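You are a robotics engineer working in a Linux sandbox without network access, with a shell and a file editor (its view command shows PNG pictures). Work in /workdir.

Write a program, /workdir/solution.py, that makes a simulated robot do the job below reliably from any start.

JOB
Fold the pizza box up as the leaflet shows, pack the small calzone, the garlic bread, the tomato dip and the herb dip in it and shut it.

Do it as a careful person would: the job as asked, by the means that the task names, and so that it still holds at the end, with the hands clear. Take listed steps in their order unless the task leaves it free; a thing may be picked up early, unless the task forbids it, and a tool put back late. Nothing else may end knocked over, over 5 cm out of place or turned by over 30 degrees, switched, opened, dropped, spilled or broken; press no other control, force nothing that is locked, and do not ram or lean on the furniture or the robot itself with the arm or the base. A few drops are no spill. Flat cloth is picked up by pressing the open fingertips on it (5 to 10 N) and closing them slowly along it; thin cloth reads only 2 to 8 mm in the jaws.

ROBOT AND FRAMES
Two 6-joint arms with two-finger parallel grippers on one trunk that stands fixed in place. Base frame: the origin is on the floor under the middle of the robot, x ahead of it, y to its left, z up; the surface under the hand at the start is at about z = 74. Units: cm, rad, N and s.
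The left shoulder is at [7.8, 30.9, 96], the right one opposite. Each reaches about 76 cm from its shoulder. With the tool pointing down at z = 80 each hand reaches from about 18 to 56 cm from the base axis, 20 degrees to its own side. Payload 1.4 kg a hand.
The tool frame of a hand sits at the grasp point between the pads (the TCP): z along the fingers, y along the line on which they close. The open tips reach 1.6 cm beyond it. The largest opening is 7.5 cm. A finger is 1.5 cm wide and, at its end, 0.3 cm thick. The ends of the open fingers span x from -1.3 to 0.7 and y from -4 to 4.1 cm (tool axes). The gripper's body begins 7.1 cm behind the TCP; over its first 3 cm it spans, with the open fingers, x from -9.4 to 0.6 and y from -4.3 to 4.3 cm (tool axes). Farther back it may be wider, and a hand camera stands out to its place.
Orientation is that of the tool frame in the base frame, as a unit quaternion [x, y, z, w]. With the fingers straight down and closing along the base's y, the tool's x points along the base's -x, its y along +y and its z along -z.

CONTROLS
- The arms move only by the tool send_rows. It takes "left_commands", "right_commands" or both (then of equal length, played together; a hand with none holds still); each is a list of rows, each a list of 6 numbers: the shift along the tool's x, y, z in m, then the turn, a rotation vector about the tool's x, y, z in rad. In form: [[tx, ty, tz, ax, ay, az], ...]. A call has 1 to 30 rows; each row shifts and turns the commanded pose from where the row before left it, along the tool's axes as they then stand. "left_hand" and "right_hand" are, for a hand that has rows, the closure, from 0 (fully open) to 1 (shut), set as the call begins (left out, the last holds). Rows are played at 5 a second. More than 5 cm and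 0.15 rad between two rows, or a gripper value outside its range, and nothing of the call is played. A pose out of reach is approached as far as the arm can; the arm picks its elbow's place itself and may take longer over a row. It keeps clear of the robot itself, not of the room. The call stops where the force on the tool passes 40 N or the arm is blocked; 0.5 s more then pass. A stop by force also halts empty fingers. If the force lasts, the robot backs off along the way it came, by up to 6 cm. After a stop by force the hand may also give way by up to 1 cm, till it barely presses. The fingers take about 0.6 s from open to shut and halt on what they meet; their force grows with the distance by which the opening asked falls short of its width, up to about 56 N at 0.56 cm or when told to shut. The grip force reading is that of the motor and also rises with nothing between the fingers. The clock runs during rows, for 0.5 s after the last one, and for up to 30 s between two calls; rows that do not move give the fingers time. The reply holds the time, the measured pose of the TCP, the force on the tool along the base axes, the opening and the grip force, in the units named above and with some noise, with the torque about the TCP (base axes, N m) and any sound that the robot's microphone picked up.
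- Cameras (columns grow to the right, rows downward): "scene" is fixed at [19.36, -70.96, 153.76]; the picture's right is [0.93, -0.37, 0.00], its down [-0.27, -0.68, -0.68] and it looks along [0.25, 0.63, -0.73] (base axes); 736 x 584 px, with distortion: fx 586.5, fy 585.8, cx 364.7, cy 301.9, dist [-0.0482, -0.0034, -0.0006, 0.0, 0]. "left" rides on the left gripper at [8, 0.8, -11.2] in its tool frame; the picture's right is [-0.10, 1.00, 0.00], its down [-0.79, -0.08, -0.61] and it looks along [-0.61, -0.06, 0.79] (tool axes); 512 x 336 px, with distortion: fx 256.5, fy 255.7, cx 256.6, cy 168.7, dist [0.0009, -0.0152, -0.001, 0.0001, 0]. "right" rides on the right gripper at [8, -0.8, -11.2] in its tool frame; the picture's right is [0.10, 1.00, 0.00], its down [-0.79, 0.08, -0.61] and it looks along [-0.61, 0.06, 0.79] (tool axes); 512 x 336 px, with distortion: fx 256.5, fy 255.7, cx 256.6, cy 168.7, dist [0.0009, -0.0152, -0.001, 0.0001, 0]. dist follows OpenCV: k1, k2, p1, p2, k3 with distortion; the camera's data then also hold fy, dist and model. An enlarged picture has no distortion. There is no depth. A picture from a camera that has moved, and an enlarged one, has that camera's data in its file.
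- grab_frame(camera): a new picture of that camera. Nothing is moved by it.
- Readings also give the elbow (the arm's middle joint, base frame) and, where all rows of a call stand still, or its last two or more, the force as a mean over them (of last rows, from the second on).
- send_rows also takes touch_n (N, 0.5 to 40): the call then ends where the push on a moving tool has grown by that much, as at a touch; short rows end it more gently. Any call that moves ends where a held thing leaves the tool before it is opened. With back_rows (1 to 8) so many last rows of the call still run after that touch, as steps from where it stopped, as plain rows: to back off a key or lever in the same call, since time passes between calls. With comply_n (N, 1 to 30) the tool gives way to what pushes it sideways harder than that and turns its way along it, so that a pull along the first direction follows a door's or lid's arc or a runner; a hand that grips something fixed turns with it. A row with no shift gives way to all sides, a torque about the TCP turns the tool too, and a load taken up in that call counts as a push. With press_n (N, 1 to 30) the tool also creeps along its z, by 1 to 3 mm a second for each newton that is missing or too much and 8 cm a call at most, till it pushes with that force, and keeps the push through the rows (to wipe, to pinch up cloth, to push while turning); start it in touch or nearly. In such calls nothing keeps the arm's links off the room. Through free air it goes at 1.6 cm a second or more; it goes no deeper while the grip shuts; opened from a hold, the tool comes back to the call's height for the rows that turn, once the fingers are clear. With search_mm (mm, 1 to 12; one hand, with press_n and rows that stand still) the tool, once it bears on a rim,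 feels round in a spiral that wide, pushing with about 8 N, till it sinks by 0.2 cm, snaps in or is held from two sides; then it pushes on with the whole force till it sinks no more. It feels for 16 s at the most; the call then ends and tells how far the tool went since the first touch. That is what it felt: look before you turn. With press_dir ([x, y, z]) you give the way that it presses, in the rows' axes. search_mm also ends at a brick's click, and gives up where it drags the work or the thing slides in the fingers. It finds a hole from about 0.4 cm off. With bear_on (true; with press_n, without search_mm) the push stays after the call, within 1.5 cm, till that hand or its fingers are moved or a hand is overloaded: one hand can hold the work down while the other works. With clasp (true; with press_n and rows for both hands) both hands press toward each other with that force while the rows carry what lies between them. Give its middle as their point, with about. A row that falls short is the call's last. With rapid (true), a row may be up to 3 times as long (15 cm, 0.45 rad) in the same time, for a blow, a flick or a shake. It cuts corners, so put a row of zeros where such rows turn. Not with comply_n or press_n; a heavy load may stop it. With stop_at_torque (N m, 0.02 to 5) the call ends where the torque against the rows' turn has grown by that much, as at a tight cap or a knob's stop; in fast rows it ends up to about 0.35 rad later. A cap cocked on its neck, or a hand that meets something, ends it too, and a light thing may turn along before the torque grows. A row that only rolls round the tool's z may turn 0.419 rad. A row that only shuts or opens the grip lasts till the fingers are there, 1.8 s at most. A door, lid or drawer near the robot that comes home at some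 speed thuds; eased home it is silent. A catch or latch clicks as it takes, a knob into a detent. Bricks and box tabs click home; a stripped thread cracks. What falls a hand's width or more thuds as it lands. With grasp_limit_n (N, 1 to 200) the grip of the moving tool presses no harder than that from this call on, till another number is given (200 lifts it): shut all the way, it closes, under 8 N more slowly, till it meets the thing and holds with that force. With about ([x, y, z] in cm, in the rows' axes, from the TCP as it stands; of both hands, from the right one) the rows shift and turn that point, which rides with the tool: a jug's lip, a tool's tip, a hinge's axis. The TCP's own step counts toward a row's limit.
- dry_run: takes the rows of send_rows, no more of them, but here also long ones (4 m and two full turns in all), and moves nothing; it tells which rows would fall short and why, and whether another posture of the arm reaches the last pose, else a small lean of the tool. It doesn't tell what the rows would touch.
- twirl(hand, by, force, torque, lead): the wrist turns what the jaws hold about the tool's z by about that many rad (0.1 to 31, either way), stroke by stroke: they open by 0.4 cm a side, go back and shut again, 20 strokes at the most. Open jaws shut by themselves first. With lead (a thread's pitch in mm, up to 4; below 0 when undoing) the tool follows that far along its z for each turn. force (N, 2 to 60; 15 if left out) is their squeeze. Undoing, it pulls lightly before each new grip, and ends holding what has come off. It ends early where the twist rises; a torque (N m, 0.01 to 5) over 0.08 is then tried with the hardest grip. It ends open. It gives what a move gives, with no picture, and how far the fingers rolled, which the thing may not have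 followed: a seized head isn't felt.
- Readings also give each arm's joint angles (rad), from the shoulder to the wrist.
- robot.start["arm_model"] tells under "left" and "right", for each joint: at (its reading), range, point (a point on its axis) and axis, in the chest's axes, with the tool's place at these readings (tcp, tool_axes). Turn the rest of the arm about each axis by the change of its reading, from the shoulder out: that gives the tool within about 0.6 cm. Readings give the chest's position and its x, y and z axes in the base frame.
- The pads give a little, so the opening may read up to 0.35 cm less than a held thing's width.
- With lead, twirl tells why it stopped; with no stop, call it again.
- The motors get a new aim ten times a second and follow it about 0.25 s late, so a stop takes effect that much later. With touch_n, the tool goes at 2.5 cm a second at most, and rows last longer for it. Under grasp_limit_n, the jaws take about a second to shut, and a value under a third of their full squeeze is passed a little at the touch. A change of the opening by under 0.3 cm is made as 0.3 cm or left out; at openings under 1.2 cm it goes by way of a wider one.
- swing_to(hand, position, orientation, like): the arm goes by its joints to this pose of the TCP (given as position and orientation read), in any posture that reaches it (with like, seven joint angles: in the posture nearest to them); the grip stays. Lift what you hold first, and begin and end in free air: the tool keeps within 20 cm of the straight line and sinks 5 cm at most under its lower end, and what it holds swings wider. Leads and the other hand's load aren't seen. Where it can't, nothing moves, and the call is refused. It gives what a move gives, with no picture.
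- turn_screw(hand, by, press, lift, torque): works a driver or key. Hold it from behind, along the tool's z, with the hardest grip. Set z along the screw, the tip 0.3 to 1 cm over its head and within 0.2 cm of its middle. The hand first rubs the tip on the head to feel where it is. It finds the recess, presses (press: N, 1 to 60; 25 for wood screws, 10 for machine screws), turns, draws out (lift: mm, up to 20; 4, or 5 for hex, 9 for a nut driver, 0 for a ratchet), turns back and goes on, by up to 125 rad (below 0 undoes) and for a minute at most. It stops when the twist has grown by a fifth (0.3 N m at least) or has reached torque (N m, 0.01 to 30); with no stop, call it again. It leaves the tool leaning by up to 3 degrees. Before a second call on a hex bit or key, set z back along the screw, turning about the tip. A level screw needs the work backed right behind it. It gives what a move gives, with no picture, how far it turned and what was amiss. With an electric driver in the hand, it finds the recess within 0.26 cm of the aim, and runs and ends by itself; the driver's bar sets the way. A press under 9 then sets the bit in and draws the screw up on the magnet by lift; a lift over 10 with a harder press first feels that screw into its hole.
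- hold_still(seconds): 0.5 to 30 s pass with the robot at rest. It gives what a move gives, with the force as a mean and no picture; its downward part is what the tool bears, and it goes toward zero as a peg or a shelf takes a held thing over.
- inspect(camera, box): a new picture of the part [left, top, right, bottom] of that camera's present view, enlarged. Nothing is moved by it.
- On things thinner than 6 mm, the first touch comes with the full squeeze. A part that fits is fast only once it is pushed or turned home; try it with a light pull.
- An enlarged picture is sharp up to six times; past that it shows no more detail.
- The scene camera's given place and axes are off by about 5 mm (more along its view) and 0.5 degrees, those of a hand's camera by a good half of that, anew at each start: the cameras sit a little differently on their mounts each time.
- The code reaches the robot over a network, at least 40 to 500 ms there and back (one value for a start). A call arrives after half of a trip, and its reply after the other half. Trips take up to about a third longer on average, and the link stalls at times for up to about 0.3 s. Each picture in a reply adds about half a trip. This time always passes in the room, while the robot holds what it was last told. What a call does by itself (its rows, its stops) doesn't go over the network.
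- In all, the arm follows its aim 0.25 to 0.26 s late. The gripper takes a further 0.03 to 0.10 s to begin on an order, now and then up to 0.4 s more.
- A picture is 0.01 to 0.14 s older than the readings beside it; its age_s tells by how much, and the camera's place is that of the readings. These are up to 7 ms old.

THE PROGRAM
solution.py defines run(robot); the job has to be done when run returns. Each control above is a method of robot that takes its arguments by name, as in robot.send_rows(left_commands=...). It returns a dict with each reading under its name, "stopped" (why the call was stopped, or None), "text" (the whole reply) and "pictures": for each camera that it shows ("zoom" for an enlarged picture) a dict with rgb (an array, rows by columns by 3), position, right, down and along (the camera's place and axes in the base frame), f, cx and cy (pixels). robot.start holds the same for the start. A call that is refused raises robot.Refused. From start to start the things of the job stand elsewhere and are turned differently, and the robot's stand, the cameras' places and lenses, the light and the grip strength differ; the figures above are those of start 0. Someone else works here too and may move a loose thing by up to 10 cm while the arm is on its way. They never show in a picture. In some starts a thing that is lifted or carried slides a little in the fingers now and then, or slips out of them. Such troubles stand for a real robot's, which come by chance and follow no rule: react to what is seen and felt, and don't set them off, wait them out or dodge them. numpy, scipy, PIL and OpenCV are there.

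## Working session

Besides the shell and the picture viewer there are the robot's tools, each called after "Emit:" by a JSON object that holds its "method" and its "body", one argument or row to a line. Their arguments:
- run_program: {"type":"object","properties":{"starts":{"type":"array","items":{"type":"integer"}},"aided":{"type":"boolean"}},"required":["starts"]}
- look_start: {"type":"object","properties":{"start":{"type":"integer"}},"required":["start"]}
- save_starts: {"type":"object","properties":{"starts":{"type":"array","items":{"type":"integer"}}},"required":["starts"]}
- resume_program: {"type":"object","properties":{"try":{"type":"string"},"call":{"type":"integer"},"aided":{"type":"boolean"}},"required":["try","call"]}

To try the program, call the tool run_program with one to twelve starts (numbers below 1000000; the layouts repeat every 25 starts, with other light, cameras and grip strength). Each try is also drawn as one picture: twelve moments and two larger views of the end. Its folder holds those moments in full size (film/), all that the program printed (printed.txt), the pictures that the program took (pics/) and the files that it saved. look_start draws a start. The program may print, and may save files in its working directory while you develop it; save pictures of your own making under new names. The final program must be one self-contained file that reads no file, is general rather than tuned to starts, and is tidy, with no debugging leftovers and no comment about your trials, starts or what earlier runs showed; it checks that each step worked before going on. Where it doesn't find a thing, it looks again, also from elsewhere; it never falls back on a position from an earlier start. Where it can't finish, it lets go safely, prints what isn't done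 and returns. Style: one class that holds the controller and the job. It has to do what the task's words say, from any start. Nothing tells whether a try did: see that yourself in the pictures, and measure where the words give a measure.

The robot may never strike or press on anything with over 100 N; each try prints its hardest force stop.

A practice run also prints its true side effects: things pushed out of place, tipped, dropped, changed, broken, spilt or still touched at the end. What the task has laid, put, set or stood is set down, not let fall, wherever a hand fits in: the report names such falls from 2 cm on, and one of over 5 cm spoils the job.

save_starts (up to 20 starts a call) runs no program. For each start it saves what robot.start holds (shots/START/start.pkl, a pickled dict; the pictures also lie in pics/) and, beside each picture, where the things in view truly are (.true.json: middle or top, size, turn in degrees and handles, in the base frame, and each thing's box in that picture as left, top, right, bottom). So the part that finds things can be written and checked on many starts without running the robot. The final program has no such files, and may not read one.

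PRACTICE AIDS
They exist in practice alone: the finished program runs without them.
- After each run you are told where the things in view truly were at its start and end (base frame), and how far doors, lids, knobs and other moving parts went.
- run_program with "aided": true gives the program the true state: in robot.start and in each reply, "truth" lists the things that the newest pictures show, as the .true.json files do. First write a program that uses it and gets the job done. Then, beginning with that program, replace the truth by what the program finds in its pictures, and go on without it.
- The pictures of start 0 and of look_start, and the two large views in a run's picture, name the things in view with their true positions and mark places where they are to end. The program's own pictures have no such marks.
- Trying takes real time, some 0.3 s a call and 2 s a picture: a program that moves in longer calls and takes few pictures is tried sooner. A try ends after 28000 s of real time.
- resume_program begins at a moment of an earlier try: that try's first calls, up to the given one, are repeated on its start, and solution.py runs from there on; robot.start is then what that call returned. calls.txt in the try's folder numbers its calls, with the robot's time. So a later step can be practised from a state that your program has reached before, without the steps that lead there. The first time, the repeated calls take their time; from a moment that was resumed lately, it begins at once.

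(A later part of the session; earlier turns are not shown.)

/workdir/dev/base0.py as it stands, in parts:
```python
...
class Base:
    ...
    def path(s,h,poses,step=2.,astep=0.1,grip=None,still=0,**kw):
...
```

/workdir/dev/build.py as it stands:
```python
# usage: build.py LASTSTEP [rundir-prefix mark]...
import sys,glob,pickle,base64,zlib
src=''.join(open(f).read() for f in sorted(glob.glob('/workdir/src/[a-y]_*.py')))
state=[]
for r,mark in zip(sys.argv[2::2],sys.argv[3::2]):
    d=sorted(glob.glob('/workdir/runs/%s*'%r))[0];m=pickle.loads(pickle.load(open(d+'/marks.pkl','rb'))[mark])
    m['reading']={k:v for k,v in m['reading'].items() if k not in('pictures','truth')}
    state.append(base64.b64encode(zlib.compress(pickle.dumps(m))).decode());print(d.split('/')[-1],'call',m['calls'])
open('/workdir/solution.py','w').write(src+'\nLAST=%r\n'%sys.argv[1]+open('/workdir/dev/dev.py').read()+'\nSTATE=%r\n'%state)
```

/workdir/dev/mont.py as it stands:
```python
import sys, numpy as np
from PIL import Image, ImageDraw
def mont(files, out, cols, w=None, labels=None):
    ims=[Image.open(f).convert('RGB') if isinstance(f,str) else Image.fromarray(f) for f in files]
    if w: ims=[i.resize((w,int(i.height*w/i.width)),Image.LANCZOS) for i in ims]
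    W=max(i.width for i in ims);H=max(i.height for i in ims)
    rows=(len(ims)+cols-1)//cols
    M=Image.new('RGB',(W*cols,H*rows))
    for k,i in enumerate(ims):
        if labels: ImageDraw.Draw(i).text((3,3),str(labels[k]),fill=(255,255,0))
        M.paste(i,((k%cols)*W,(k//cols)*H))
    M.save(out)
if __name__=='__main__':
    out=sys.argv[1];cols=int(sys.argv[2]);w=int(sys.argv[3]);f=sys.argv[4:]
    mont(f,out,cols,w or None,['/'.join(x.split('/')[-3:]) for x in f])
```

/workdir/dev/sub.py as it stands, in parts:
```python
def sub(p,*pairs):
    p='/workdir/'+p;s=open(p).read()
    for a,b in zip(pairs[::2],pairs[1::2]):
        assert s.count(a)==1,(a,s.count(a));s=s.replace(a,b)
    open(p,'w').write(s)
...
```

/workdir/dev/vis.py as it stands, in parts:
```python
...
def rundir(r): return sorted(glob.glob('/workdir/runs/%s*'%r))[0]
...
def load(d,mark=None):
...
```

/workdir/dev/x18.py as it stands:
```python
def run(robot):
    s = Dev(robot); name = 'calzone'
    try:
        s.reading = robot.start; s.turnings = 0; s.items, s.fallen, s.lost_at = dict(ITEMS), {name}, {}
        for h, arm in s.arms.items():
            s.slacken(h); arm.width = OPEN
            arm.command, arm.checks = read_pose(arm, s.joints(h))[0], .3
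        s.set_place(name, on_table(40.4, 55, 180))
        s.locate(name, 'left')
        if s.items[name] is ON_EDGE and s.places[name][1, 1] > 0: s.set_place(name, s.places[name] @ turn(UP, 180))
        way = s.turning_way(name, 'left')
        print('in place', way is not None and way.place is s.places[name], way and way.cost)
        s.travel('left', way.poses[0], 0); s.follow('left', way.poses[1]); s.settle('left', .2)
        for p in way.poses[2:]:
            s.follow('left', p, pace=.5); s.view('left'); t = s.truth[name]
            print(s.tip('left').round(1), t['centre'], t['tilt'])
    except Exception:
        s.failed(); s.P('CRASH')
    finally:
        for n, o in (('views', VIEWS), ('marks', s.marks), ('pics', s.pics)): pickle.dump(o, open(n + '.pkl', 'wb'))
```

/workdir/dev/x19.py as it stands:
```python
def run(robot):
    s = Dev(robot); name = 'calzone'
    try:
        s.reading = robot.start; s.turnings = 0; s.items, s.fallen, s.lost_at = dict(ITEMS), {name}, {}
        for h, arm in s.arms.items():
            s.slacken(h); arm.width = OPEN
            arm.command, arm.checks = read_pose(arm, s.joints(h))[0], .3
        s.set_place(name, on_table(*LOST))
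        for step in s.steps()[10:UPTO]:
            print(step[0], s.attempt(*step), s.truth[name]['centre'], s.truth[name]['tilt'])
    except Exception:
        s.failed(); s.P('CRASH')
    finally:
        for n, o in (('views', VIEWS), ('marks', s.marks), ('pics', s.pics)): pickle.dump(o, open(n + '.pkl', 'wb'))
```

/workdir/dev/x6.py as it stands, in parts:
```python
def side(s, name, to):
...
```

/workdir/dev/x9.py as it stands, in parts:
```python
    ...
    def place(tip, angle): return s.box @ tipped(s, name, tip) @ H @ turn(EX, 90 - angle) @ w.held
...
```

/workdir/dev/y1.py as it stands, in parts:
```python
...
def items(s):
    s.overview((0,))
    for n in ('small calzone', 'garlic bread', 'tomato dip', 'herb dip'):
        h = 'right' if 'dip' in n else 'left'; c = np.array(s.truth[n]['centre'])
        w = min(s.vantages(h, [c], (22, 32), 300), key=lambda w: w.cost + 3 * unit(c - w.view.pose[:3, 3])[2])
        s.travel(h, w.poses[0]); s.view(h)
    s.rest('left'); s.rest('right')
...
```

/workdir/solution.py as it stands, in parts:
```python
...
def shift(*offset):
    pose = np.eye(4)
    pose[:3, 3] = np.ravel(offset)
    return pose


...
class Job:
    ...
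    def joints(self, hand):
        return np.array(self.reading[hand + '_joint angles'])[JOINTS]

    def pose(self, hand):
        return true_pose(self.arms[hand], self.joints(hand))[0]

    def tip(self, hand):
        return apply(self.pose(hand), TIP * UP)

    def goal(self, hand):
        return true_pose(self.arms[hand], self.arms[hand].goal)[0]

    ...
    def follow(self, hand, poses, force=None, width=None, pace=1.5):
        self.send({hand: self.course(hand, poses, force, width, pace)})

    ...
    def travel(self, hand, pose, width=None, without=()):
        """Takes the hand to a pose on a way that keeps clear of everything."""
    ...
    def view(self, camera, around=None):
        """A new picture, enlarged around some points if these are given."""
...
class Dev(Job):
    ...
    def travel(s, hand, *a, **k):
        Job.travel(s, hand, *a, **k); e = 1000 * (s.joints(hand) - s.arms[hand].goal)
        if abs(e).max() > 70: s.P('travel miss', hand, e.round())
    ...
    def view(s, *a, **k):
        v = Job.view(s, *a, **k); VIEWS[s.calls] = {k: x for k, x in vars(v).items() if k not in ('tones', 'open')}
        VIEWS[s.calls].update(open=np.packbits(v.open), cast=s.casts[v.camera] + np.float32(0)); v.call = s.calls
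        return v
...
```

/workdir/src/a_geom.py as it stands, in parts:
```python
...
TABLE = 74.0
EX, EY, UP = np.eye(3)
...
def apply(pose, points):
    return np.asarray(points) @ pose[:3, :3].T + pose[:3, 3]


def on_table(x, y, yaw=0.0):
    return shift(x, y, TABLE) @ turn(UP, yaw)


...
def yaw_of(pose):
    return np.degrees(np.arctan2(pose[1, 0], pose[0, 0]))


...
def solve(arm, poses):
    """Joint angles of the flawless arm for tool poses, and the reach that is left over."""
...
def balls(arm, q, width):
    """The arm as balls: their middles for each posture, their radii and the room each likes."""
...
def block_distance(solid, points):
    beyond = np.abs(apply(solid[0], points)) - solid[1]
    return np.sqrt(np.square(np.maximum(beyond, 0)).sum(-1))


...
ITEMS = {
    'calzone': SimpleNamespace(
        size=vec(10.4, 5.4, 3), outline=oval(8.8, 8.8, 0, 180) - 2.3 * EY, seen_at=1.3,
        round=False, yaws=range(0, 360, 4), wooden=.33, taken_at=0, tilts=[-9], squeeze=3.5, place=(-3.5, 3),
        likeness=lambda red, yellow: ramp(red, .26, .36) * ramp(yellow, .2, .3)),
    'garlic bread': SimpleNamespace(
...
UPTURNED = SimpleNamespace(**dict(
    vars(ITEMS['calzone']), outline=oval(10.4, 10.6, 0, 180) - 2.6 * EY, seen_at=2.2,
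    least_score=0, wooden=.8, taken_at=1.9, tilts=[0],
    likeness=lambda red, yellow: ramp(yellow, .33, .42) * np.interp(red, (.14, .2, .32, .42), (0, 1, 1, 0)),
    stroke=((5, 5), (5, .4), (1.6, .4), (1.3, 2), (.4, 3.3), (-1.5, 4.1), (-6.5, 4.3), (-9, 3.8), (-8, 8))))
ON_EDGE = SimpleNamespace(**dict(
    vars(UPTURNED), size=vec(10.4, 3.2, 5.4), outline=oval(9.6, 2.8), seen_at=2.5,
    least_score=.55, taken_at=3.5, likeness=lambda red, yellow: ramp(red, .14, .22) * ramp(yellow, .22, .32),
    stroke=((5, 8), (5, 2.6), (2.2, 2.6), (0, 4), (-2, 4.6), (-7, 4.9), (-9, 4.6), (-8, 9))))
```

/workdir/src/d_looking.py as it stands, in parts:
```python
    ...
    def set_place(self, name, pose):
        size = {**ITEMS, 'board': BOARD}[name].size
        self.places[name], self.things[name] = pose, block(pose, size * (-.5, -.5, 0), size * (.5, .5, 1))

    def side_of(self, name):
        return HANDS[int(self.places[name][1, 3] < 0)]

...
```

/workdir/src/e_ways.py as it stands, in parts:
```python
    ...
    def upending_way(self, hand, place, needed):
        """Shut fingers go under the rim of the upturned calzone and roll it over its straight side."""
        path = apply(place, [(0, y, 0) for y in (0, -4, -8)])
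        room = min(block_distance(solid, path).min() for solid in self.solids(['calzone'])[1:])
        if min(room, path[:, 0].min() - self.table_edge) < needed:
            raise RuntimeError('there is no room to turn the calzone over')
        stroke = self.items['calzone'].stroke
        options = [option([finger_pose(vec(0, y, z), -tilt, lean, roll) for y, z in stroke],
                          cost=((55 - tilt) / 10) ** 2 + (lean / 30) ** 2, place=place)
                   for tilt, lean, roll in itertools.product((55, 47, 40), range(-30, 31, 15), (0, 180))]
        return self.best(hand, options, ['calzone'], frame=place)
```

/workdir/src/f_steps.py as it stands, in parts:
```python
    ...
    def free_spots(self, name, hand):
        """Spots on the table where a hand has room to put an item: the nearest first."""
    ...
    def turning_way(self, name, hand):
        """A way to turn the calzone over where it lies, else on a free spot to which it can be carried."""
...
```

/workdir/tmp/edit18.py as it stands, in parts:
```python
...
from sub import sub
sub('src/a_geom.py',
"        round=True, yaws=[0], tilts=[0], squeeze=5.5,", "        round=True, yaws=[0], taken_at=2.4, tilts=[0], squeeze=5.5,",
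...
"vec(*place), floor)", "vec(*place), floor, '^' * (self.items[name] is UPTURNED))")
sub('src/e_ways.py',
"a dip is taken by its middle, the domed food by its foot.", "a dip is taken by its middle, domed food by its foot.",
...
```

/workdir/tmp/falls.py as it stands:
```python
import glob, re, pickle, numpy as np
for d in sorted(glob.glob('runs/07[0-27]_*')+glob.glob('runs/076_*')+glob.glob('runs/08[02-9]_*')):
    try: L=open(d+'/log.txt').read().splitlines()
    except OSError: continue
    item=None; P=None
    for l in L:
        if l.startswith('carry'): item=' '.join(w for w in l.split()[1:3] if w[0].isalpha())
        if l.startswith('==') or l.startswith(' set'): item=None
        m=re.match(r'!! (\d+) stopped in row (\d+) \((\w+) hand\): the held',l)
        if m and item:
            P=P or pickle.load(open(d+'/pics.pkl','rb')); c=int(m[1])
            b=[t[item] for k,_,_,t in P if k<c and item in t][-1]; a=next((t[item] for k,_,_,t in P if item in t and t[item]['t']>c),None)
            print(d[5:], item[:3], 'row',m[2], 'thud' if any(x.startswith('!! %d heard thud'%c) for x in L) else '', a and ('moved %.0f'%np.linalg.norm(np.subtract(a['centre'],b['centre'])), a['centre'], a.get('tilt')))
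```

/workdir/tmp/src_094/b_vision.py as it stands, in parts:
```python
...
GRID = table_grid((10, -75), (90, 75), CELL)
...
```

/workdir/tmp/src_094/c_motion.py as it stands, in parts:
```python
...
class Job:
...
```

Emit:
{"method": "resume_program", "body": {
  "try": "094_start144",
  "call": 1039,
  "aided": true
}}

```text
start 144: the program ran to its end; ended at 1549 s after 197 calls; force stops 0; side effects: none; picture: runs/096_start144/film.png
truly, at the start (base frame, cm): pizza box middle [50.5, -18.0, 74.1], turned 6.0 degrees; small calzone middle [55.3, 47.6, 76.5], turned -83.0 degrees; pizza box inside top [50.4, -17.9, 74.3], turned 6.0 degrees; garlic bread middle [56.8, 34.4, 76.2], turned -83.0 degrees; tomato dip middle [41.4, -53.7, 75.5], turned -66.0 degrees; herb dip middle [51.1, -47.0, 75.5], turned -86.0 degrees; serving board middle [55.9, 41.6, 74.5], turned -173.0 degrees; pizza box left side middle [38.4, -19.2, 74.1], turned to 0.0 degrees (shut 90.0, open 0.0); pizza box left front ear middle [39.6, -31.9, 74.1], turned to -0.0 degrees (shut 90.0, open 0.0); pizza box left back ear middle [37.2, -6.7, 74.1], turned to 0.0 degrees (shut 90.0, open 0.0); pizza box front wall middle [51.7, -30.6, 74.1], turned to -0.0 degrees (shut 90.0, open 0.0); pizza box wall top middle [51.9, -33.4, 74.1], turned to -0.0 degrees (shut 90.0, open 0.0); pizza box inner wall middle [52.2, -36.1, 74.1], turned to 0.0 degrees (shut 90.0, open 0.0); pizza box lid flap middle [47.0, 18.2, 74.1], turned to 0.0 degrees (shut 90.0, open 0.0); pizza box back wall middle [49.2, -5.5, 74.1], turned to -0.0 degrees (shut 90.0, open 0.0); pizza box left lid wing middle [37.0, 5.8, 74.1], turned to 0.0 degrees (shut 90.0, open 0.0)
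truly, at the end (base frame, cm): pizza box middle [41.0, -11.9, 74.1], turned 7.0 degrees; small calzone middle [37.3, -9.1, 75.8], turned -82.0 degrees; pizza box inside top [41.0, -11.7, 74.3], turned 7.0 degrees; garlic bread middle [56.8, 34.4, 76.2], turned -83.0 degrees; tomato dip middle [41.4, -53.7, 75.5], turned -66.0 degrees; herb dip middle [51.1, -47.0, 75.5], turned -86.0 degrees; pizza box left back ear middle [33.0, -3.0, 76.6], turned to 91.7 degrees (shut 90.0, open 0.0); pizza box left side middle [31.4, -13.0, 76.6], turned to 89.2 degrees (shut 90.0, open 0.0); pizza box back wall middle [39.6, 0.7, 74.3], turned to 4.6 degrees (shut 90.0, open 0.0); pizza box left front ear middle [35.5, -22.4, 76.6], turned to 89.6 degrees (shut 90.0, open 0.0); pizza box wall top middle [42.2, -21.7, 79.1], turned to 88.9 degrees (shut 90.0, open 0.0); pizza box right back ear middle [46.8, -1.6, 76.6], turned to 96.7 degrees (shut 90.0, open 0.0); pizza box inner wall middle [42.2, -21.3, 76.7], turned to 90.3 degrees (shut 90.0, open 0.0); pizza box left lid wing middle [29.0, 10.9, 79.3], turned to 88.1 degrees (shut 90.0, open 0.0); pizza box front wall middle [42.2, -22.0, 76.6], turned to 89.4 degrees (shut 90.0, open 0.0); pizza box right side middle [50.7, -10.7, 76.6], turned to 89.2 degrees (shut 90.0, open 0.0)
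truly, parts that move: pizza box left side turns from 90 (shut) to 0 (open) degrees: 0 at the start, 0 to 142.8 on the way, 89.2 at the end; pizza box left front ear turns from 90 (shut) to 0 (open) degrees: -0 at the start, -31.7 to 138.5 on the way, 89.6 at the end; pizza box left back ear turns from 90 (shut) to 0 (open) degrees: 0 at the start, -14.6 to 153.5 on the way, 91.7 at the end; pizza box front wall turns from 90 (shut) to 0 (open) degrees: -0 at the start, -0 to 93.7 on the way, 89.4 at the end; pizza box wall top turns from 90 (shut) to 0 (open) degrees: -0 at the start, -1.6 to 98.3 on the way, 88.9 at the end; pizza box inner wall turns from 90 (shut) to 0 (open) degrees: 0 at the start, -1.5 to 109.6 on the way, 90.3 at the end; pizza box lid flap turns from 90 (shut) to 0 (open) degrees: 0 at the start, -20.6 to 108.8 on the way, 57.9 at the end; pizza box back wall turns from 90 (shut) to 0 (open) degrees: -0 at the start, -1.6 to 25.8 on the way, 4.6 at the end
pack the calzone True [37.3, -9.1, 75.8] 0
```

```bash
cd /workdir && export OMP_NUM_THREADS=1; grep -v "^carry" runs/096_start144/log.txt | cut -c1-100; python3 tmp/falls.py 2>&1 | grep "077_start1\(09\|10\)" | cut -c1-200; for s in 109 110; do awk '/== fold_flap/{f=1} f' runs/077_start$s/log.txt | grep -v "^carry\|^spot" | head -22 | cut -c1-110; echo; done
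```

```text
spot calzone 0.93 [59.44 10.56 80. ] 0.0 ^
spot calzone 0.93 [59.44 10.24 76. ] 0.0 ^
spot calzone 0.70 [59.56 10.84 84. ] 0.0 ^
 picked 3.2 N l [20.4 19.2 1.3] e [0.1 -0.1 0.2] F [1 0 0] w5.25 ls=89 lfe=90 lbe=92 fr=89 to=89 in=
 set l [20.2 19.4 1.1] e [-0.2 0.1 0.2] F [0 0 0] w5.25
spot calzone 0.91 [58.8 10.72 112. ] 0.0 ^
spot calzone 0.94 [58.96 10.88 112. ] 0.0 ^
spot calzone 0.79 [58.6 10.68 112. ] 0.0 ^
 picked 4.5 N l [20.1 19.9 0.6] e [0.1 -0.2 0.1] F [-3 1 1] w4.70
 set l [3.4 59.8 0.6] e [0.1 -0.1 0.1] F [-1 0 5] w4.70
spot calzone 0.87 [38. 48.34 180. ] 0.0 ^
spot calzone 0.73 [37.68 57.86 180. ] 0.0 |
spot calzone 0.91 [38. 63.06 0. ] 0.0 
spot calzone 0.91 [37.84 63.38 0. ] 0.0 
spot calzone 0.75 [37.48 62.86 0. ] 0.0 
 picked 4.4 N l [4.7 74.6 0.8] e [0.1 0. 0.1] F [0 0 0] w4.75
 set l [-3.6 2.5 1. ] e [-0.1 0.1 0.3] F [0 2 4] w4.77
look 1175 0.75 [41.3 -11.8 7. ] lfe=97(90) rfe=98(90)
spot calzone 0.93 [37.59 -9.17 280. ] 0.27 
077_start109 cal row 12  ('moved 44', [54.2, -0.1, 75.4], 172)
077_start110 cal row 30  ('moved 42', [46.9, 3.0, 75.7], 172)
077_start110 gar row 8  ('moved 58', [43.7, -6.7, 75.5], 1)
== fold_flap: call 1326, 1509 s, real 2312
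board [64.34 36.96 78. ]
 drawn l [24.1 45.7 0.7] e [0.9 0.1 -0.5] F [7 1 14] w0.00
 drawn l [20.9 45.4 0.8] e [0.5 0.1 -0.4] F [4 0 14] w0.00
 drawn l [20.8 45.4 0.8] e [0.6 0.1 -0.4] F [7 0 14] w0.00
board [61.38 36.4 78. ]
 picked 4.4 N l [23.7 38.8 1.5] e [0. 0. 0.] F [0 0 1] w4.03
 set l [4. 3. 0.7] e [0.1 0.1 0.1] F [0 0 4] w3.86
look 1422 0.78 [39.8 -11.7 5.6] lfe=96(90)
 picked 3.5 N l [28.3 51.8 1.6] e [0.1 -0.1 0.1] F [2 0 2] w5.13
!! 1467 stopped in row 12 (left hand): the held thing left the tool; the comma
look 1484 0.76 [39.8 -11.7 5.7] rfe=98(90)
FAIL 1523 pack:2358 locate:1334 RuntimeError: the calzone is not found
 end
look 1549 0.78 [39.8 -11.5 5.7] lfe=97(90)
FAIL 1586 pack:2356 move_item:2269 pick:2252 locate:1334 RuntimeError: the calzone is not found
 end
FAIL 1651 pack:2356 move_item:2269 pick:2252 locate:1334 RuntimeError: the calzone is not found
 end

== fold_flap: call 1141, 1333 s, real 2075
 picked 4.8 N l [26.9 51.8 1.7] e [-0.2 -0. 0.1] F [0 0 1] w4.59
!! 1175 stopped in row 30 (left hand): the held thing left the tool; the comma
look 1188 0.74 [40.7 -10.5 11.6] rfe=100(90) rbe=93(100)
FAIL 1227 pack:2358 locate:1334 RuntimeError: the calzone is not found
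 end li=14
look 1253 0.71 [40.7 -10.4 11.6] rfe=97(90)
!! 1275 stopped in row 8 (left hand): the held thing left the tool; the comman
 picked 5.4 N l [22.5 58.2 1.9] e [-0. 0. 0.] F [1 0 1] w3.22
 set l [3.7 3.2 0.8] e [-0.4 0.3 -0.1] F [0 0 1] w3.22
look 1312 0.73 [40.6 -10.5 11.4] lfe=84(90) rfe=97(90)
FAIL 1352 pack:2356 move_item:2269 pick:2252 locate:1334 RuntimeError: the calzone is not found
 end
FAIL 1419 pack:2356 move_item:2269 pick:2252 locate:1334 RuntimeError: the calzone is not found
 end
```

```bash
cd /workdir && export OMP_NUM_THREADS=1 && sed -n '/^def find_table/,/^def /p' src/b_vision.py; grep -n "^GRID" src/*.py; cat > tmp/hull.py <<'E'
import sys,os
sys.path.insert(0,'/workdir/dev')
exec(open('/workdir/dev/vis.py').read())
for d in sorted(glob.glob('/workdir/runs/082*')+glob.glob('/workdir/runs/093*')):
    M=pickle.load(open(d+'/marks.pkl','rb')); m=pickle.loads(M[list(M)[0]]); p=GRID[m['bare_table']>0]
    print(d[-12:],m['table_edge'],p.min(0)[:2],p.max(0)[:2],end=' | ')
E
python3 tmp/hull.py
python3 - <<'E'
import sys
sys.path.insert(0,'/workdir/dev')
from sub import sub
sub('src/a_geom.py',"stroke=((5, 5), (5, .4), (1.6, .4), (1.3, 2), (.4, 3.3), (-1.5, 4.1), (-6.5, 4.3), (-9, 3.8), (-8, 8))))",
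"stroke=((5, 5), (5, .4), (1.6, .4), (1.3, 2), (.4, 3.1), (-1.7, 3.3), (-5.5, 4.7), (-10, 5), (-9, 9))))")
E
sed -i 's/on_table(40.4, 55, 180)/on_table(40.4, 50, 180)/' dev/x18.py; python3 dev/build.py shut 094_start144 fold_flap && cat dev/x18.py >> solution.py
```

```text
def find_table(views):
    """In which cells of the grid the grey table top is bare, and the x at which it begins."""
    maps = []
    for tones in map(from_above, views):
        grey = (abs(tones[..., 1] - GREY[1]) < .12) & (tones[..., 0] > merged(tones[..., 0].ravel()) - .35)
        maps.append(np.where(np.isnan(tones[..., 0]), np.nan, grey))
    profile = merged(np.hstack(maps).T)[GRID[:, 0, 0] < 42]
    rises = np.convolve(profile, np.repeat([1, -1], 4), 'valid')
    return merged(maps) > .3, GRID[rises.argmax() + 4, 0, 0]


def track_box(views, state, unsure, searches):
src/b_vision.py:6:GRID = table_grid((10, -75), (90, 75), CELL)
082_start131 19.5 [ 10. -75.] [89.5 74.5] | 082_start132 26.0 [ 10. -75.] [89.5 68.5] | 082_start133 30.0 [ 10. -75.] [89.5 74.5] | 082_start134 25.5 [ 10. -75.] [89.5 68.5] | 082_start135 25.5 [ 14.5 -75. ] [89.5 74.5] | 082_start136 23.5 [ 10. -75.] [89.5 74.5] | 082_start137 30.0 [ 10. -75.] [89.5 67. ] | 082_start138 25.0 [ 10. -75.] [89.5 74.5] | 082_start139 20.0 [ 10. -75.] [89.5 74.5] | 082_start140 28.5 [ 15. -75.] [89.5 74.5] | 082_start141 31.5 [ 10. -75.] [89.5 74.5] | 082_start142 26.0 [ 10. -75.] [89.5 74. ] | 093_start109 25.5 [ 10. -75.] [89.5 68. ] | 093_start110 25.5 [ 22.5 -75. ] [89.5 74.5] | 093_start115 28.5 [ 10. -75.] [89.5 74.5] | 093_start143 20.0 [ 10. -75.] [89.5 74.5] | 093_start144 30.5 [ 14.5 -75. ] [89.5 71. ] | 093_start146 24.5 [ 11. -75.] [89.5 74.5] | 093_start147 28.5 [ 11.5 -75. ] [89.5 68. ] | 093_start149 19.0 [ 17.5 -75. ] [89.5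 74.5] | 093_start152 17.0 [ 10. -75.] [89.5 69. ] | 094_start144 call 981
```

Emit:
{"method": "resume_program", "body": {
  "try": "094_start144",
  "call": 1167,
  "aided": true
}}

```text
start 144: the program ran to its end; ended at 1503 s after 36 calls; force stops 0; side effects: none; picture: runs/097_start144/film.png
truly, at the start (base frame, cm): pizza box middle [50.5, -18.0, 74.1], turned 6.0 degrees; small calzone middle [55.3, 47.6, 76.5], turned -83.0 degrees; pizza box inside top [50.4, -17.9, 74.3], turned 6.0 degrees; garlic bread middle [56.8, 34.4, 76.2], turned -83.0 degrees; tomato dip middle [41.4, -53.7, 75.5], turned -66.0 degrees; herb dip middle [51.1, -47.0, 75.5], turned -86.0 degrees; serving board middle [55.9, 41.6, 74.5], turned -173.0 degrees; pizza box left side middle [38.4, -19.2, 74.1], turned to 0.0 degrees (shut 90.0, open 0.0); pizza box left front ear middle [39.6, -31.9, 74.1], turned to -0.0 degrees (shut 90.0, open 0.0); pizza box left back ear middle [37.2, -6.7, 74.1], turned to 0.0 degrees (shut 90.0, open 0.0); pizza box front wall middle [51.7, -30.6, 74.1], turned to -0.0 degrees (shut 90.0, open 0.0); pizza box wall top middle [51.9, -33.4, 74.1], turned to -0.0 degrees (shut 90.0, open 0.0); pizza box inner wall middle [52.2, -36.1, 74.1], turned to 0.0 degrees (shut 90.0, open 0.0); pizza box lid flap middle [47.0, 18.2, 74.1], turned to 0.0 degrees (shut 90.0, open 0.0); pizza box back wall middle [49.2, -5.5, 74.1], turned to -0.0 degrees (shut 90.0, open 0.0); pizza box left lid wing middle [37.0, 5.8, 74.1], turned to 0.0 degrees (shut 90.0, open 0.0)
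truly, at the end (base frame, cm): pizza box middle [40.9, -11.9, 74.1], turned 7.0 degrees; small calzone middle [40.7, 52.9, 75.4], turned 1.0 degrees; garlic bread middle [56.8, 34.4, 76.2], turned -83.0 degrees; tomato dip middle [41.4, -53.7, 75.5], turned -66.0 degrees; herb dip middle [51.1, -47.0, 75.5], turned -86.0 degrees; serving board middle [55.9, 41.6, 74.5], turned -173.0 degrees; pizza box wall top middle [42.1, -21.7, 79.1], turned to 88.9 degrees (shut 90.0, open 0.0); pizza box front wall middle [42.1, -22.0, 76.6], turned to 89.4 degrees (shut 90.0, open 0.0); pizza box left side middle [31.3, -13.0, 76.6], turned to 89.2 degrees (shut 90.0, open 0.0); pizza box lid flap middle [37.0, 21.9, 82.2], turned to 57.9 degrees (shut 90.0, open 0.0); pizza box right side middle [50.6, -10.8, 76.6], turned to 89.2 degrees (shut 90.0, open 0.0); pizza box left back ear middle [32.9, -3.0, 76.6], turned to 91.7 degrees (shut 90.0, open 0.0); pizza box right back ear middle [46.7, -1.6, 76.6], turned to 96.7 degrees (shut 90.0, open 0.0); pizza box right lid wing middle [47.3, 13.1, 79.3], turned to 88.3 degrees (shut 90.0, open 0.0); pizza box back wall middle [39.5, 0.7, 74.3], turned to 4.6 degrees (shut 90.0, open 0.0)
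truly, parts that move: pizza box left side turns from 90 (shut) to 0 (open) degrees: 0 at the start, 0 to 89.2 on the way, 89.2 at the end; pizza box left front ear turns from 90 (shut) to 0 (open) degrees: -0 at the start, -0 to 89.6 on the way, 89.6 at the end; pizza box left back ear turns from 90 (shut) to 0 (open) degrees: 0 at the start, 0 to 91.7 on the way, 91.7 at the end; pizza box front wall turns from 90 (shut) to 0 (open) degrees: -0 at the start, -0 to 89.4 on the way, 89.4 at the end; pizza box wall top turns from 90 (shut) to 0 (open) degrees: -0 at the start, -0 to 88.9 on the way, 88.9 at the end; pizza box inner wall turns from 90 (shut) to 0 (open) degrees: 0 at the start, 0 to 90.2 on the way, 90.2 at the end; pizza box lid flap turns from 90 (shut) to 0 (open) degrees: 0 at the start, 0 to 57.9 on the way, 57.9 at the end; pizza box back wall turns from 90 (shut) to 0 (open) degrees: -0 at the start, -0 to 4.6 on the way, 4.6 at the end
in place True 0.7281912898853491
[40.6 47.7 74.3] [40.8, 49.0, 75.4] 172
[40.6 48.1 75.9] [41.0, 49.8, 75.7] 160
[40.6 48.9 76.9] [41.0, 50.7, 75.8] 159
[40.4 51.  77. ] [40.9, 52.9, 75.7] 160
[40.7 54.8 78.6] [40.9, 56.3, 76.4] 104
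[40.7 59.5 79.2] [40.8, 58.0, 76.9] 68
[40.8 58.6 83.1] [40.7, 52.9, 75.4] 172
```

```bash
cd /workdir && export OMP_NUM_THREADS=1 && python3 - <<'E'
import sys
sys.path.insert(0,'/workdir/dev')
from sub import sub
sub('src/a_geom.py',"stroke=((5, 5), (5, .4), (1.6, .4), (1.3, 2), (.4, 3.1), (-1.7, 3.3), (-5.5, 4.7), (-10, 5), (-9, 9))))",
"stroke=((5, 5), (5, .4), (1.6, .4), (1.3, 2), (.4, 3.5), (-1.5, 4.2), (-6, 4.4), (-13, 4.9), (-12, 9))))",
"    least_score=0, wooden=.8,","    least_score=0, rolls=12, wooden=.8,",
"""    least_score=.55, taken_at=3.5, likeness=""","""    least_score=.55, rolls=3, taken_at=3.5,
    likeness=""",
"(-2, 4.6), (-7, 4.9), (-9, 4.6), (-8, 9))))","(-2, 4.6), (-6, 4.9), (-5, 9))))")
sub('src/e_ways.py','''"""Shut fingers go under the rim of the upturned calzone and roll it over its straight side."""
        path = apply(place, [(0, y, 0) for y in (0, -4, -8)])
''','''"""Shut fingers go under the rim of the fallen calzone and roll it over its straight side."""
        item = self.items['calzone']
        path = apply(place, np.linspace(0, -item.rolls * EY, 4))
''',"path[:, 0].min() - self.table_edge) < needed:","path[:, 0].min() - self.table_edge, 66 - abs(path[-1, 1])) < needed:",
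"""        stroke = self.items['calzone'].stroke
""","","for y, z in stroke]","for y, z in item.stroke]")
E
cat dev/dryflip.py; timeout 550 python3 dev/dryflip.py 2>&1 | tail -30 | cut -c1-200; python3 dev/build.py shut 094_start144 fold_flap && cat dev/x18.py >> solution.py
```

```text
import sys;I=list(map(int,sys.argv[1:]));sys.argv=sys.argv[:1]
exec(open('/workdir/dev/dbg.py').read())
for i in I:
    s=ready(i); h=s.side_of('calzone'); n='calzone'
    s.items[n]=UPTURNED
    sp=s.free_spots(n,h); print(i,len(sp))
    for x,y,_ in sp[::max(1,len(sp)//6)]:
        row=[]; t=time.time()
        for yaw in range(0,180,30):
            try: row.append('%.1f'%s.upending_way(h,on_table(x,y,yaw),7).cost)
            except RuntimeError: row.append('-')
        print('  ',x,y,*row,'%.1fs'%(time.time()-t))
094_start144 call 981
```

Emit:
{"method": "resume_program", "body": {
  "try": "094_start144",
  "call": 1167,
  "aided": true
}}

```text
start 144: the program ran to its end; ended at 1485 s after 14 calls; force stops 1, the hardest at 40 N; side effects: none; picture: runs/098_start144/film.png
truly, at the start (base frame, cm): pizza box middle [50.5, -18.0, 74.1], turned 6.0 degrees; small calzone middle [55.3, 47.6, 76.5], turned -83.0 degrees; pizza box inside top [50.4, -17.9, 74.3], turned 6.0 degrees; garlic bread middle [56.8, 34.4, 76.2], turned -83.0 degrees; tomato dip middle [41.4, -53.7, 75.5], turned -66.0 degrees; herb dip middle [51.1, -47.0, 75.5], turned -86.0 degrees; serving board middle [55.9, 41.6, 74.5], turned -173.0 degrees; pizza box left side middle [38.4, -19.2, 74.1], turned to 0.0 degrees (shut 90.0, open 0.0); pizza box left front ear middle [39.6, -31.9, 74.1], turned to -0.0 degrees (shut 90.0, open 0.0); pizza box left back ear middle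 [37.2, -6.7, 74.1], turned to 0.0 degrees (shut 90.0, open 0.0); pizza box front wall middle [51.7, -30.6, 74.1], turned to -0.0 degrees (shut 90.0, open 0.0); pizza box wall top middle [51.9, -33.4, 74.1], turned to -0.0 degrees (shut 90.0, open 0.0); pizza box inner wall middle [52.2, -36.1, 74.1], turned to 0.0 degrees (shut 90.0, open 0.0); pizza box lid flap middle [47.0, 18.2, 74.1], turned to 0.0 degrees (shut 90.0, open 0.0); pizza box back wall middle [49.2, -5.5, 74.1], turned to -0.0 degrees (shut 90.0, open 0.0); pizza box left lid wing middle [37.0, 5.8, 74.1], turned to 0.0 degrees (shut 90.0, open 0.0)
truly, at the end (base frame, cm): pizza box middle [40.9, -11.9, 74.1], turned 7.0 degrees; small calzone middle [40.8, 48.9, 75.4], turned 0.0 degrees; garlic bread middle [56.8, 34.4, 76.2], turned -83.0 degrees; tomato dip middle [41.4, -53.7, 75.5], turned -66.0 degrees; herb dip middle [51.1, -47.0, 75.5], turned -86.0 degrees; serving board middle [55.9, 41.6, 74.5], turned -173.0 degrees; pizza box lid flap middle [37.0, 21.9, 82.2], turned to 57.9 degrees (shut 90.0, open 0.0); pizza box wall top middle [42.1, -21.7, 79.1], turned to 88.9 degrees (shut 90.0, open 0.0); pizza box front wall middle [42.1, -22.0, 76.6], turned to 89.4 degrees (shut 90.0, open 0.0); pizza box lid middle [38.1, 12.2, 77.4], turned to 12.5 degrees (shut 90.0, open 0.0); pizza box right lid wing middle [47.3, 13.1, 79.3], turned to 88.3 degrees (shut 90.0, open 0.0); pizza box left side middle [31.3, -13.0, 76.6], turned to 89.2 degrees (shut 90.0, open 0.0); pizza box left lid wing middle [29.0, 10.9, 79.3], turned to 88.1 degrees (shut 90.0, open 0.0); pizza box right side middle [50.6, -10.8, 76.6], turned to 89.2 degrees (shut 90.0, open 0.0); pizza box left back ear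 middle [32.9, -3.0, 76.6], turned to 91.7 degrees (shut 90.0, open 0.0); pizza box back wall middle [39.5, 0.7, 74.3], turned to 4.6 degrees (shut 90.0, open 0.0)
truly, parts that move: pizza box left side turns from 90 (shut) to 0 (open) degrees: 0 at the start, 0 to 89.2 on the way, 89.2 at the end; pizza box left front ear turns from 90 (shut) to 0 (open) degrees: -0 at the start, -0 to -0 on the way, -0 at the end; pizza box left back ear turns from 90 (shut) to 0 (open) degrees: 0 at the start, 0 to 91.7 on the way, 91.7 at the end; pizza box front wall turns from 90 (shut) to 0 (open) degrees: -0 at the start, -0 to 89.4 on the way, 89.4 at the end; pizza box wall top turns from 90 (shut) to 0 (open) degrees: -0 at the start, -0 to 88.9 on the way, 88.9 at the end; pizza box inner wall turns from 90 (shut) to 0 (open) degrees: 0 at the start, 0 to 0 on the way, 0 at the end; pizza box lid flap turns from 90 (shut) to 0 (open) degrees: 0 at the start, 0 to 57.9 on the way, 57.9 at the end; pizza box back wall turns from 90 (shut) to 0 (open) degrees: -0 at the start, -0 to 4.6 on the way, 4.6 at the end
in place False 1.6662697008359237
```

```bash
cd /workdir && cut -c1-250 runs/098_start144/log.txt; ls runs/098_start144/film | tail -3
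```

```text
spot calzone 0.88 [40.56 49.52 180. ] 0.0 ^
carry calzone 0.0 0.0 1.3 [4.2 4.2 4.2 4.2 4.2]
carry calzone 0.0 0.0 1.3 [4.2 4.2 4.2 4.2 4.2]
carry calzone 0.0 0.0 1.3 [4.2 4.2 4.2 4.2 4.2]
!! 994 stopped in row 7 (left hand): the force on the tool passed its limit a
FAIL 994 follow:929 send:2733 send:861 break_off:878 RuntimeError: a move was stopped
 end ls=89 lfe=90 lbe=92 fr=89 to=89 in=90 fl=58 ba=5 lw=88 li=12 rw=88 rbe=97 rs=89 rfe=90
CRASH
09_1485s.png
10_1485s.png
11_1485s.png
```

View /workdir/runs/098_start144/film.png

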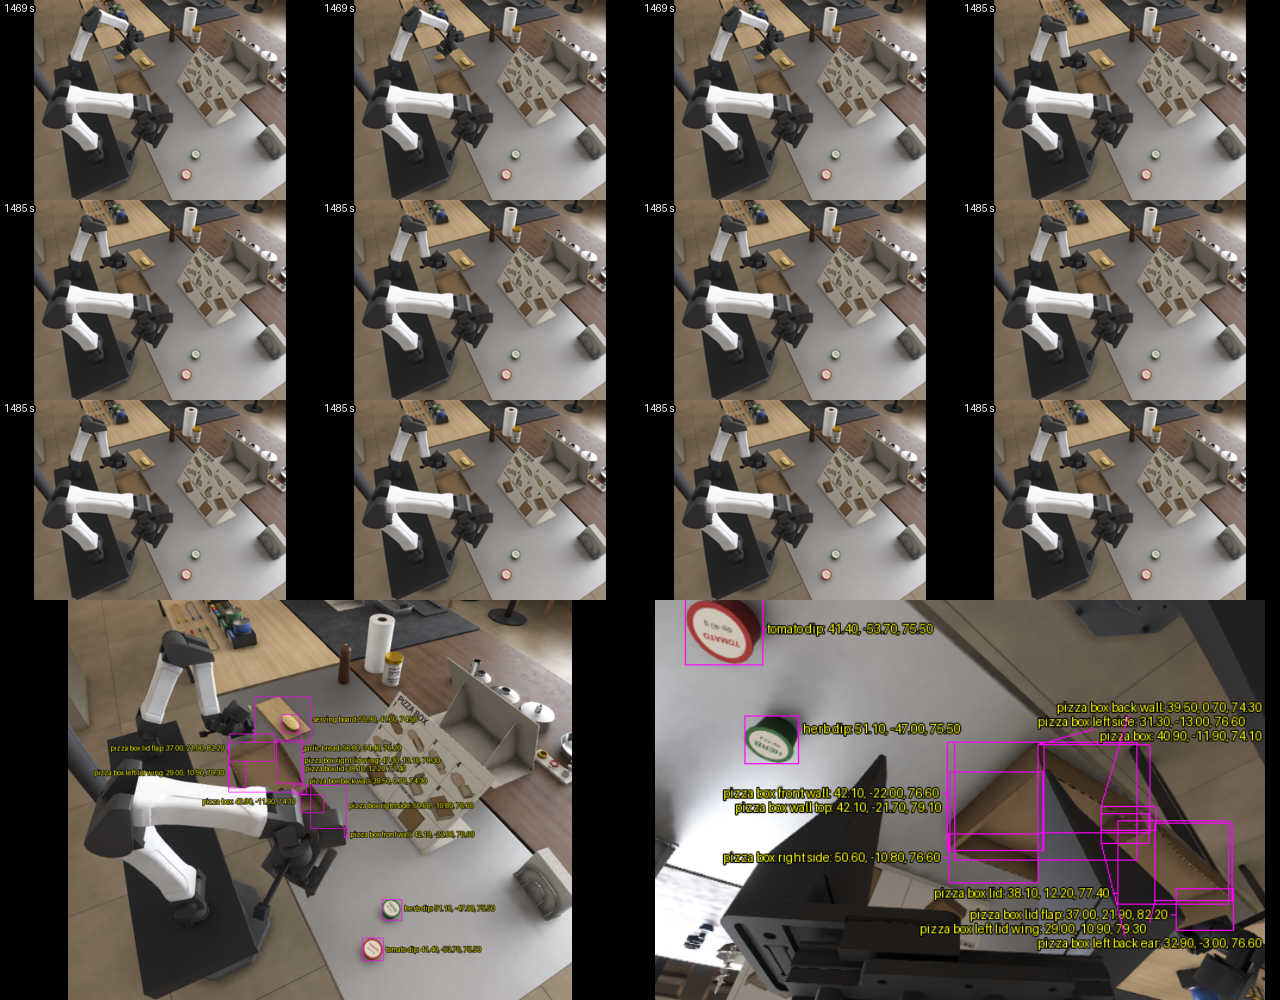

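```bash
cd /workdir && export OMP_NUM_THREADS=1 && cat > tmp/c98.py <<'E'
import sys
sys.path.insert(0,'/workdir/dev')
exec(open('/workdir/dev/vis.py').read())
S=pickle.load(open('/workdir/runs/098_start144/sent.pkl','rb'))
print([str(x)[:90] for x in S[-1]])
E
python3 tmp/c98.py; grep -n "SENT.append" -B3 -A3 dev/dev.py | cut -c1-260; grep -n "def body" -A6 src/*.py
```

```text
54-        if names or len(out) > 4 or fit.match < .6: s.P(*out)
55-    def send(s, aims, **k):
56-        Job.send(s, aims, **k)
57:        for h in aims: a = s.arms[h]; SENT.append((s.calls, h, [f.name for f in traceback.extract_stack()[-4:-1]], np.array(aims[h]), a.goal, a.lead, a.trim, a.force, s.joints(h), s.reading[h + '_wrist_force'], s.reading[h + '_grip_width']))
58-    def travel(s, hand, *a, **k):
59-        Job.travel(s, hand, *a, **k); e = 1000 * (s.joints(hand) - s.arms[hand].goal)
60-        if abs(e).max() > 70: s.P('travel miss', hand, e.round())
src/c_motion.py:315:    def body(self, hand):
src/c_motion.py-316-        arm = self.arms[hand]
src/c_motion.py-317-        return balls(arm, solve(arm, self.pose(hand))[0], self.reading[hand + '_grip_width'])
src/c_motion.py-318-
src/c_motion.py-319-    def claim(self, hand, resting=False):
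src/c_motion.py-320-        arm = self.arms[hand]
src/c_motion.py-321-        return claimed(arm, self.rest_pose(hand) if resting else self.goal(hand), arm.force, arm.width)Traceback (most recent call last):
  File "/workdir/tmp/c98.py", line 4, in <module>
    S=pickle.load(open('/workdir/runs/098_start144/sent.pkl','rb'))
                  ~~~~^^^^^^^^^^^^^^^^^^^^^^^^^^^^^^^^^^^^^^^^^^^^
FileNotFoundError: [Errno 2] No such file or directory: '/workdir/runs/098_start144/sent.pkl'
```

```bash
cd /workdir && export OMP_NUM_THREADS=1 && cat > tmp/c98.py <<'E'
import sys
sys.path.insert(0,'/workdir/dev')
exec(open('/workdir/dev/vis.py').read())
def job(d):
    M=pickle.load(open(d+'/marks.pkl','rb'));J=Job.__new__(Job);J.P=lambda *a:0
    J.__dict__.update(pickle.loads(M['fold_flap'])); J.items=dict(ITEMS,calzone=UPTURNED); J.fallen={'calzone'}; return J
J=job(rundir('094_start144')); J.set_place('calzone',on_table(40.56,49.52,180))
w=J.turning_way('calzone','left'); a=J.arms['left']
b=balls(a,solve(a,w.poses[1])[0],0).reshape(-1,4)
print('spot',w.place[:2,3],yaw_of(w.place),'gap to calzone %.1f'%(block_distance(J.things['calzone'],b[:,:3])-b[:,3]).min(),'to table %.1f'%(b[:,2]-b[:,3]-TABLE).min())
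for d in sorted(glob.glob('/workdir/runs/082*')+glob.glob('/workdir/runs/093*'))[::2]:
    J=job(d); h=J.side_of('calzone'); sp=J.free_spots('calzone',h); out=[]; t=time.time()
    for yaw in (30,210):
        J.set_place('calzone',on_table(58,8*(1 if h=='left' else -1),yaw)); w=J.turning_way('calzone',h)
        out.append(None if w is None else (w.place[:2,3].round().tolist(),round(yaw_of(w.place))))
    print(d[-3:],len(sp),out,'%.0fs'%(time.time()-t),flush=True)
E
timeout 570 python3 tmp/c98.py
```

```text
Traceback (most recent call last):
  File "/workdir/tmp/c98.py", line 9, in <module>
    b=balls(a,solve(a,w.poses[1])[0],0).reshape(-1,4)
      ^^^^^^^^^^^^^^^^^^^^^^^^^^^^^^^^^^^^^^^^^
AttributeError: 'types.SimpleNamespace' object has no attribute 'reshape'
```

```bash
cd /workdir && export OMP_NUM_THREADS=1 && sed -n '/^def balls/,/^def /p' src/a_geom.py | tail -8
```

```text
    behind = np.r_[np.full(len(arm.balls), 99), TIP - hand[:, 2]]
    behind[len(behind) - len(arm.load):] = 99
    return SimpleNamespace(
        middle=np.einsum('nkij,kj->nki', moved[..., :3, :3], middles) + moved[..., :3, 3],
        radius=np.r_[arm.balls[:, 3], hand[:, 3]], room=(behind / 4).clip(.5, 3), at_tip=behind < TIP)


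def claimed(arm, pose, force, width):
```

```bash
cd /workdir && export OMP_NUM_THREADS=1 && sed -i 's/^b=balls(a,solve(a,w.poses\[1\])\[0\],0).reshape(-1,4)/b=balls(a,w.q[1:2],0); b=np.c_[b.middle[0],b.radius]/' tmp/c98.py && timeout 570 python3 tmp/c98.py
```

```text
spot [37.5 46.5] 180.0 gap to calzone 5.1 to table -0.4
131 1186 [([34.0, 37.0], 0), ([34.0, 37.0], 0)] 4s
133 277 [([38.0, 47.0], 45), None] 5s
135 1520 [None, None] 135s
137 617 [([38.0, 48.0], 135), ([38.0, 48.0], 135)] 1s
139 2360 [([42.0, 30.0], 45), ([42.0, 30.0], 45)] 4s
141 832 [([48.0, 45.0], 45), ([42.0, 46.0], 180)] 3s
109 2127 [([41.0, 42.0], 45), ([43.0, 45.0], 135)] 5s
115 1147 [([43.0, 42.0], 45), None] 55s
144 1192 [([40.0, 35.0], 0), ([38.0, 42.0], 180)] 6s
147 1257 [([38.0, 42.0], 0), ([42.0, 40.0], 180)] 7s
152 2772 [([46.0, 54.0], 90), ([46.0, 54.0], 90)] 4s
```

```bash
cd /workdir && export OMP_NUM_THREADS=1 && sed -i '/^for d in sorted/,$d' tmp/c98.py && cat >> tmp/c98.py <<'E'
print('cost',w.cost,'q',w.q[:2],'\n',w.poses[1])
k=np.argsort(b[:,2]-b[:,3])[:10]; print(np.c_[k,b[k]], len(a.balls), len(b))
print([k for k in vars(a)]); print(a.range if hasattr(a,'range') else '')
E
python3 tmp/c98.py; cat runs/098_start144/calls.txt | tail -8; grep -n "ROBOT_BODY =" -A4 src/*.py
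```

```text
spot [37.5 46.5] 180.0 gap to calzone 5.1 to table -0.4
cost 1.6662697008359237 q [[ 0.05  0.4   2.6  -0.53  2.25 -0.43]
 [ 0.05  0.63  2.59 -0.76  2.25 -0.43]] 
 [[-0.87  0.    0.5  36.7 ]
 [ 0.37  0.68  0.63 40.49]
 [-0.34  0.73 -0.59 75.35]
 [ 0.    0.    0.    1.  ]]
[[60.   37.66 41.11 73.95  0.3 ]
 [42.   37.66 41.45 74.29  0.3 ]
 [61.   37.25 40.6  74.41  0.35]
 [43.   37.25 41.   74.8   0.35]
 [62.   38.28 40.17 74.84  0.35]
 [63.   36.73 39.96 74.98  0.4 ]
 [44.   38.28 40.56 75.24  0.35]
 [66.   36.15 39.   75.67  0.65]
 [64.   37.76 39.53 75.42  0.4 ]
 [45.   36.73 40.42 75.44  0.4 ]] 22 78
['at', 'tool', 'low', 'high', 'point', 'axis', 'wrist', 'sag', 'mount', 'flaws', 'ball_link', 'balls', 'load', 'contact', 'goal', 'command', 'checks', 'camera', 'lead', 'trim', 'force', 'width']

1174 1481.1 s send_rows
1175 1481.2 s dry_run
1176 1482.1 s send_rows
1177 1482.2 s dry_run
1178 1483.1 s send_rows
1179 1483.3 s dry_run
1180 1485.2 s send_rows
1181 1485.3 s grab_frame
src/c_motion.py:5:ROBOT_BODY = [block(np.eye(4), (-10, -46, 83), (18.2, 46, 89.5)),
src/c_motion.py-6-              block(np.eye(4), (-8, -8, 0), (8, 8, 84)),
src/c_motion.py-7-              block(np.eye(4), (-8, -4, 88), (3, 4, 160))]
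src/c_motion.py-8-TABLE_TOP = block(np.eye(4), (-200, -200, 0), (200, 200, TABLE))
src/c_motion.py-9-TOO_TIGHT = .75  # 0 is ample room or play, 1 is a touch or a joint at its end
```

View /workdir/runs/098_start144/film/11_1485s.png

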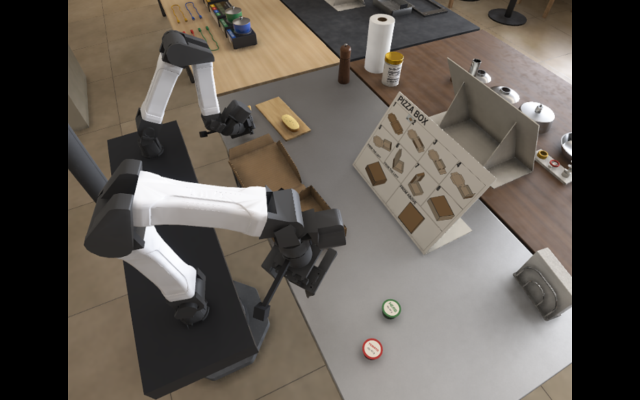

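```bash
cd /workdir && export OMP_NUM_THREADS=1 && python3 - <<'E'
s=open('/workdir/dev/x18.py').read()
a=s.index("        s.travel('left', way.poses[0], 0)"); b=s.index("    except Exception")
s=s[:a]+"""        s.travel('left', way.poses[0], 0)
        for z in (4.6, 3.6, 2.6, 2, 1.5, 1, .6, .3, 0):
            s.follow('left', shift(0, 0, z) @ way.poses[1], pace=.4); r = s.reading; a = s.arms['left']
            print(z, (s.pose('left') - s.goal('left'))[:3, 3].round(1), r['left_wrist_force'], r['left_moment'], (1000 * (s.joints('left') - a.goal)).round())
            if np.linalg.norm(r['left_wrist_force']) > 20: break
        s.view('scene', [s.tip('left') + (-15, -15, 0), s.tip('left') + (8, 8, 15)]); s.view('left')
        print(a.low.round(2), a.high.round(2))
"""+s[b:]
open('/workdir/dev/x20.py','w').write(s)
E
python3 dev/build.py shut 094_start144 fold_flap && cat dev/x20.py >> solution.py
```

```text
094_start144 call 981
```

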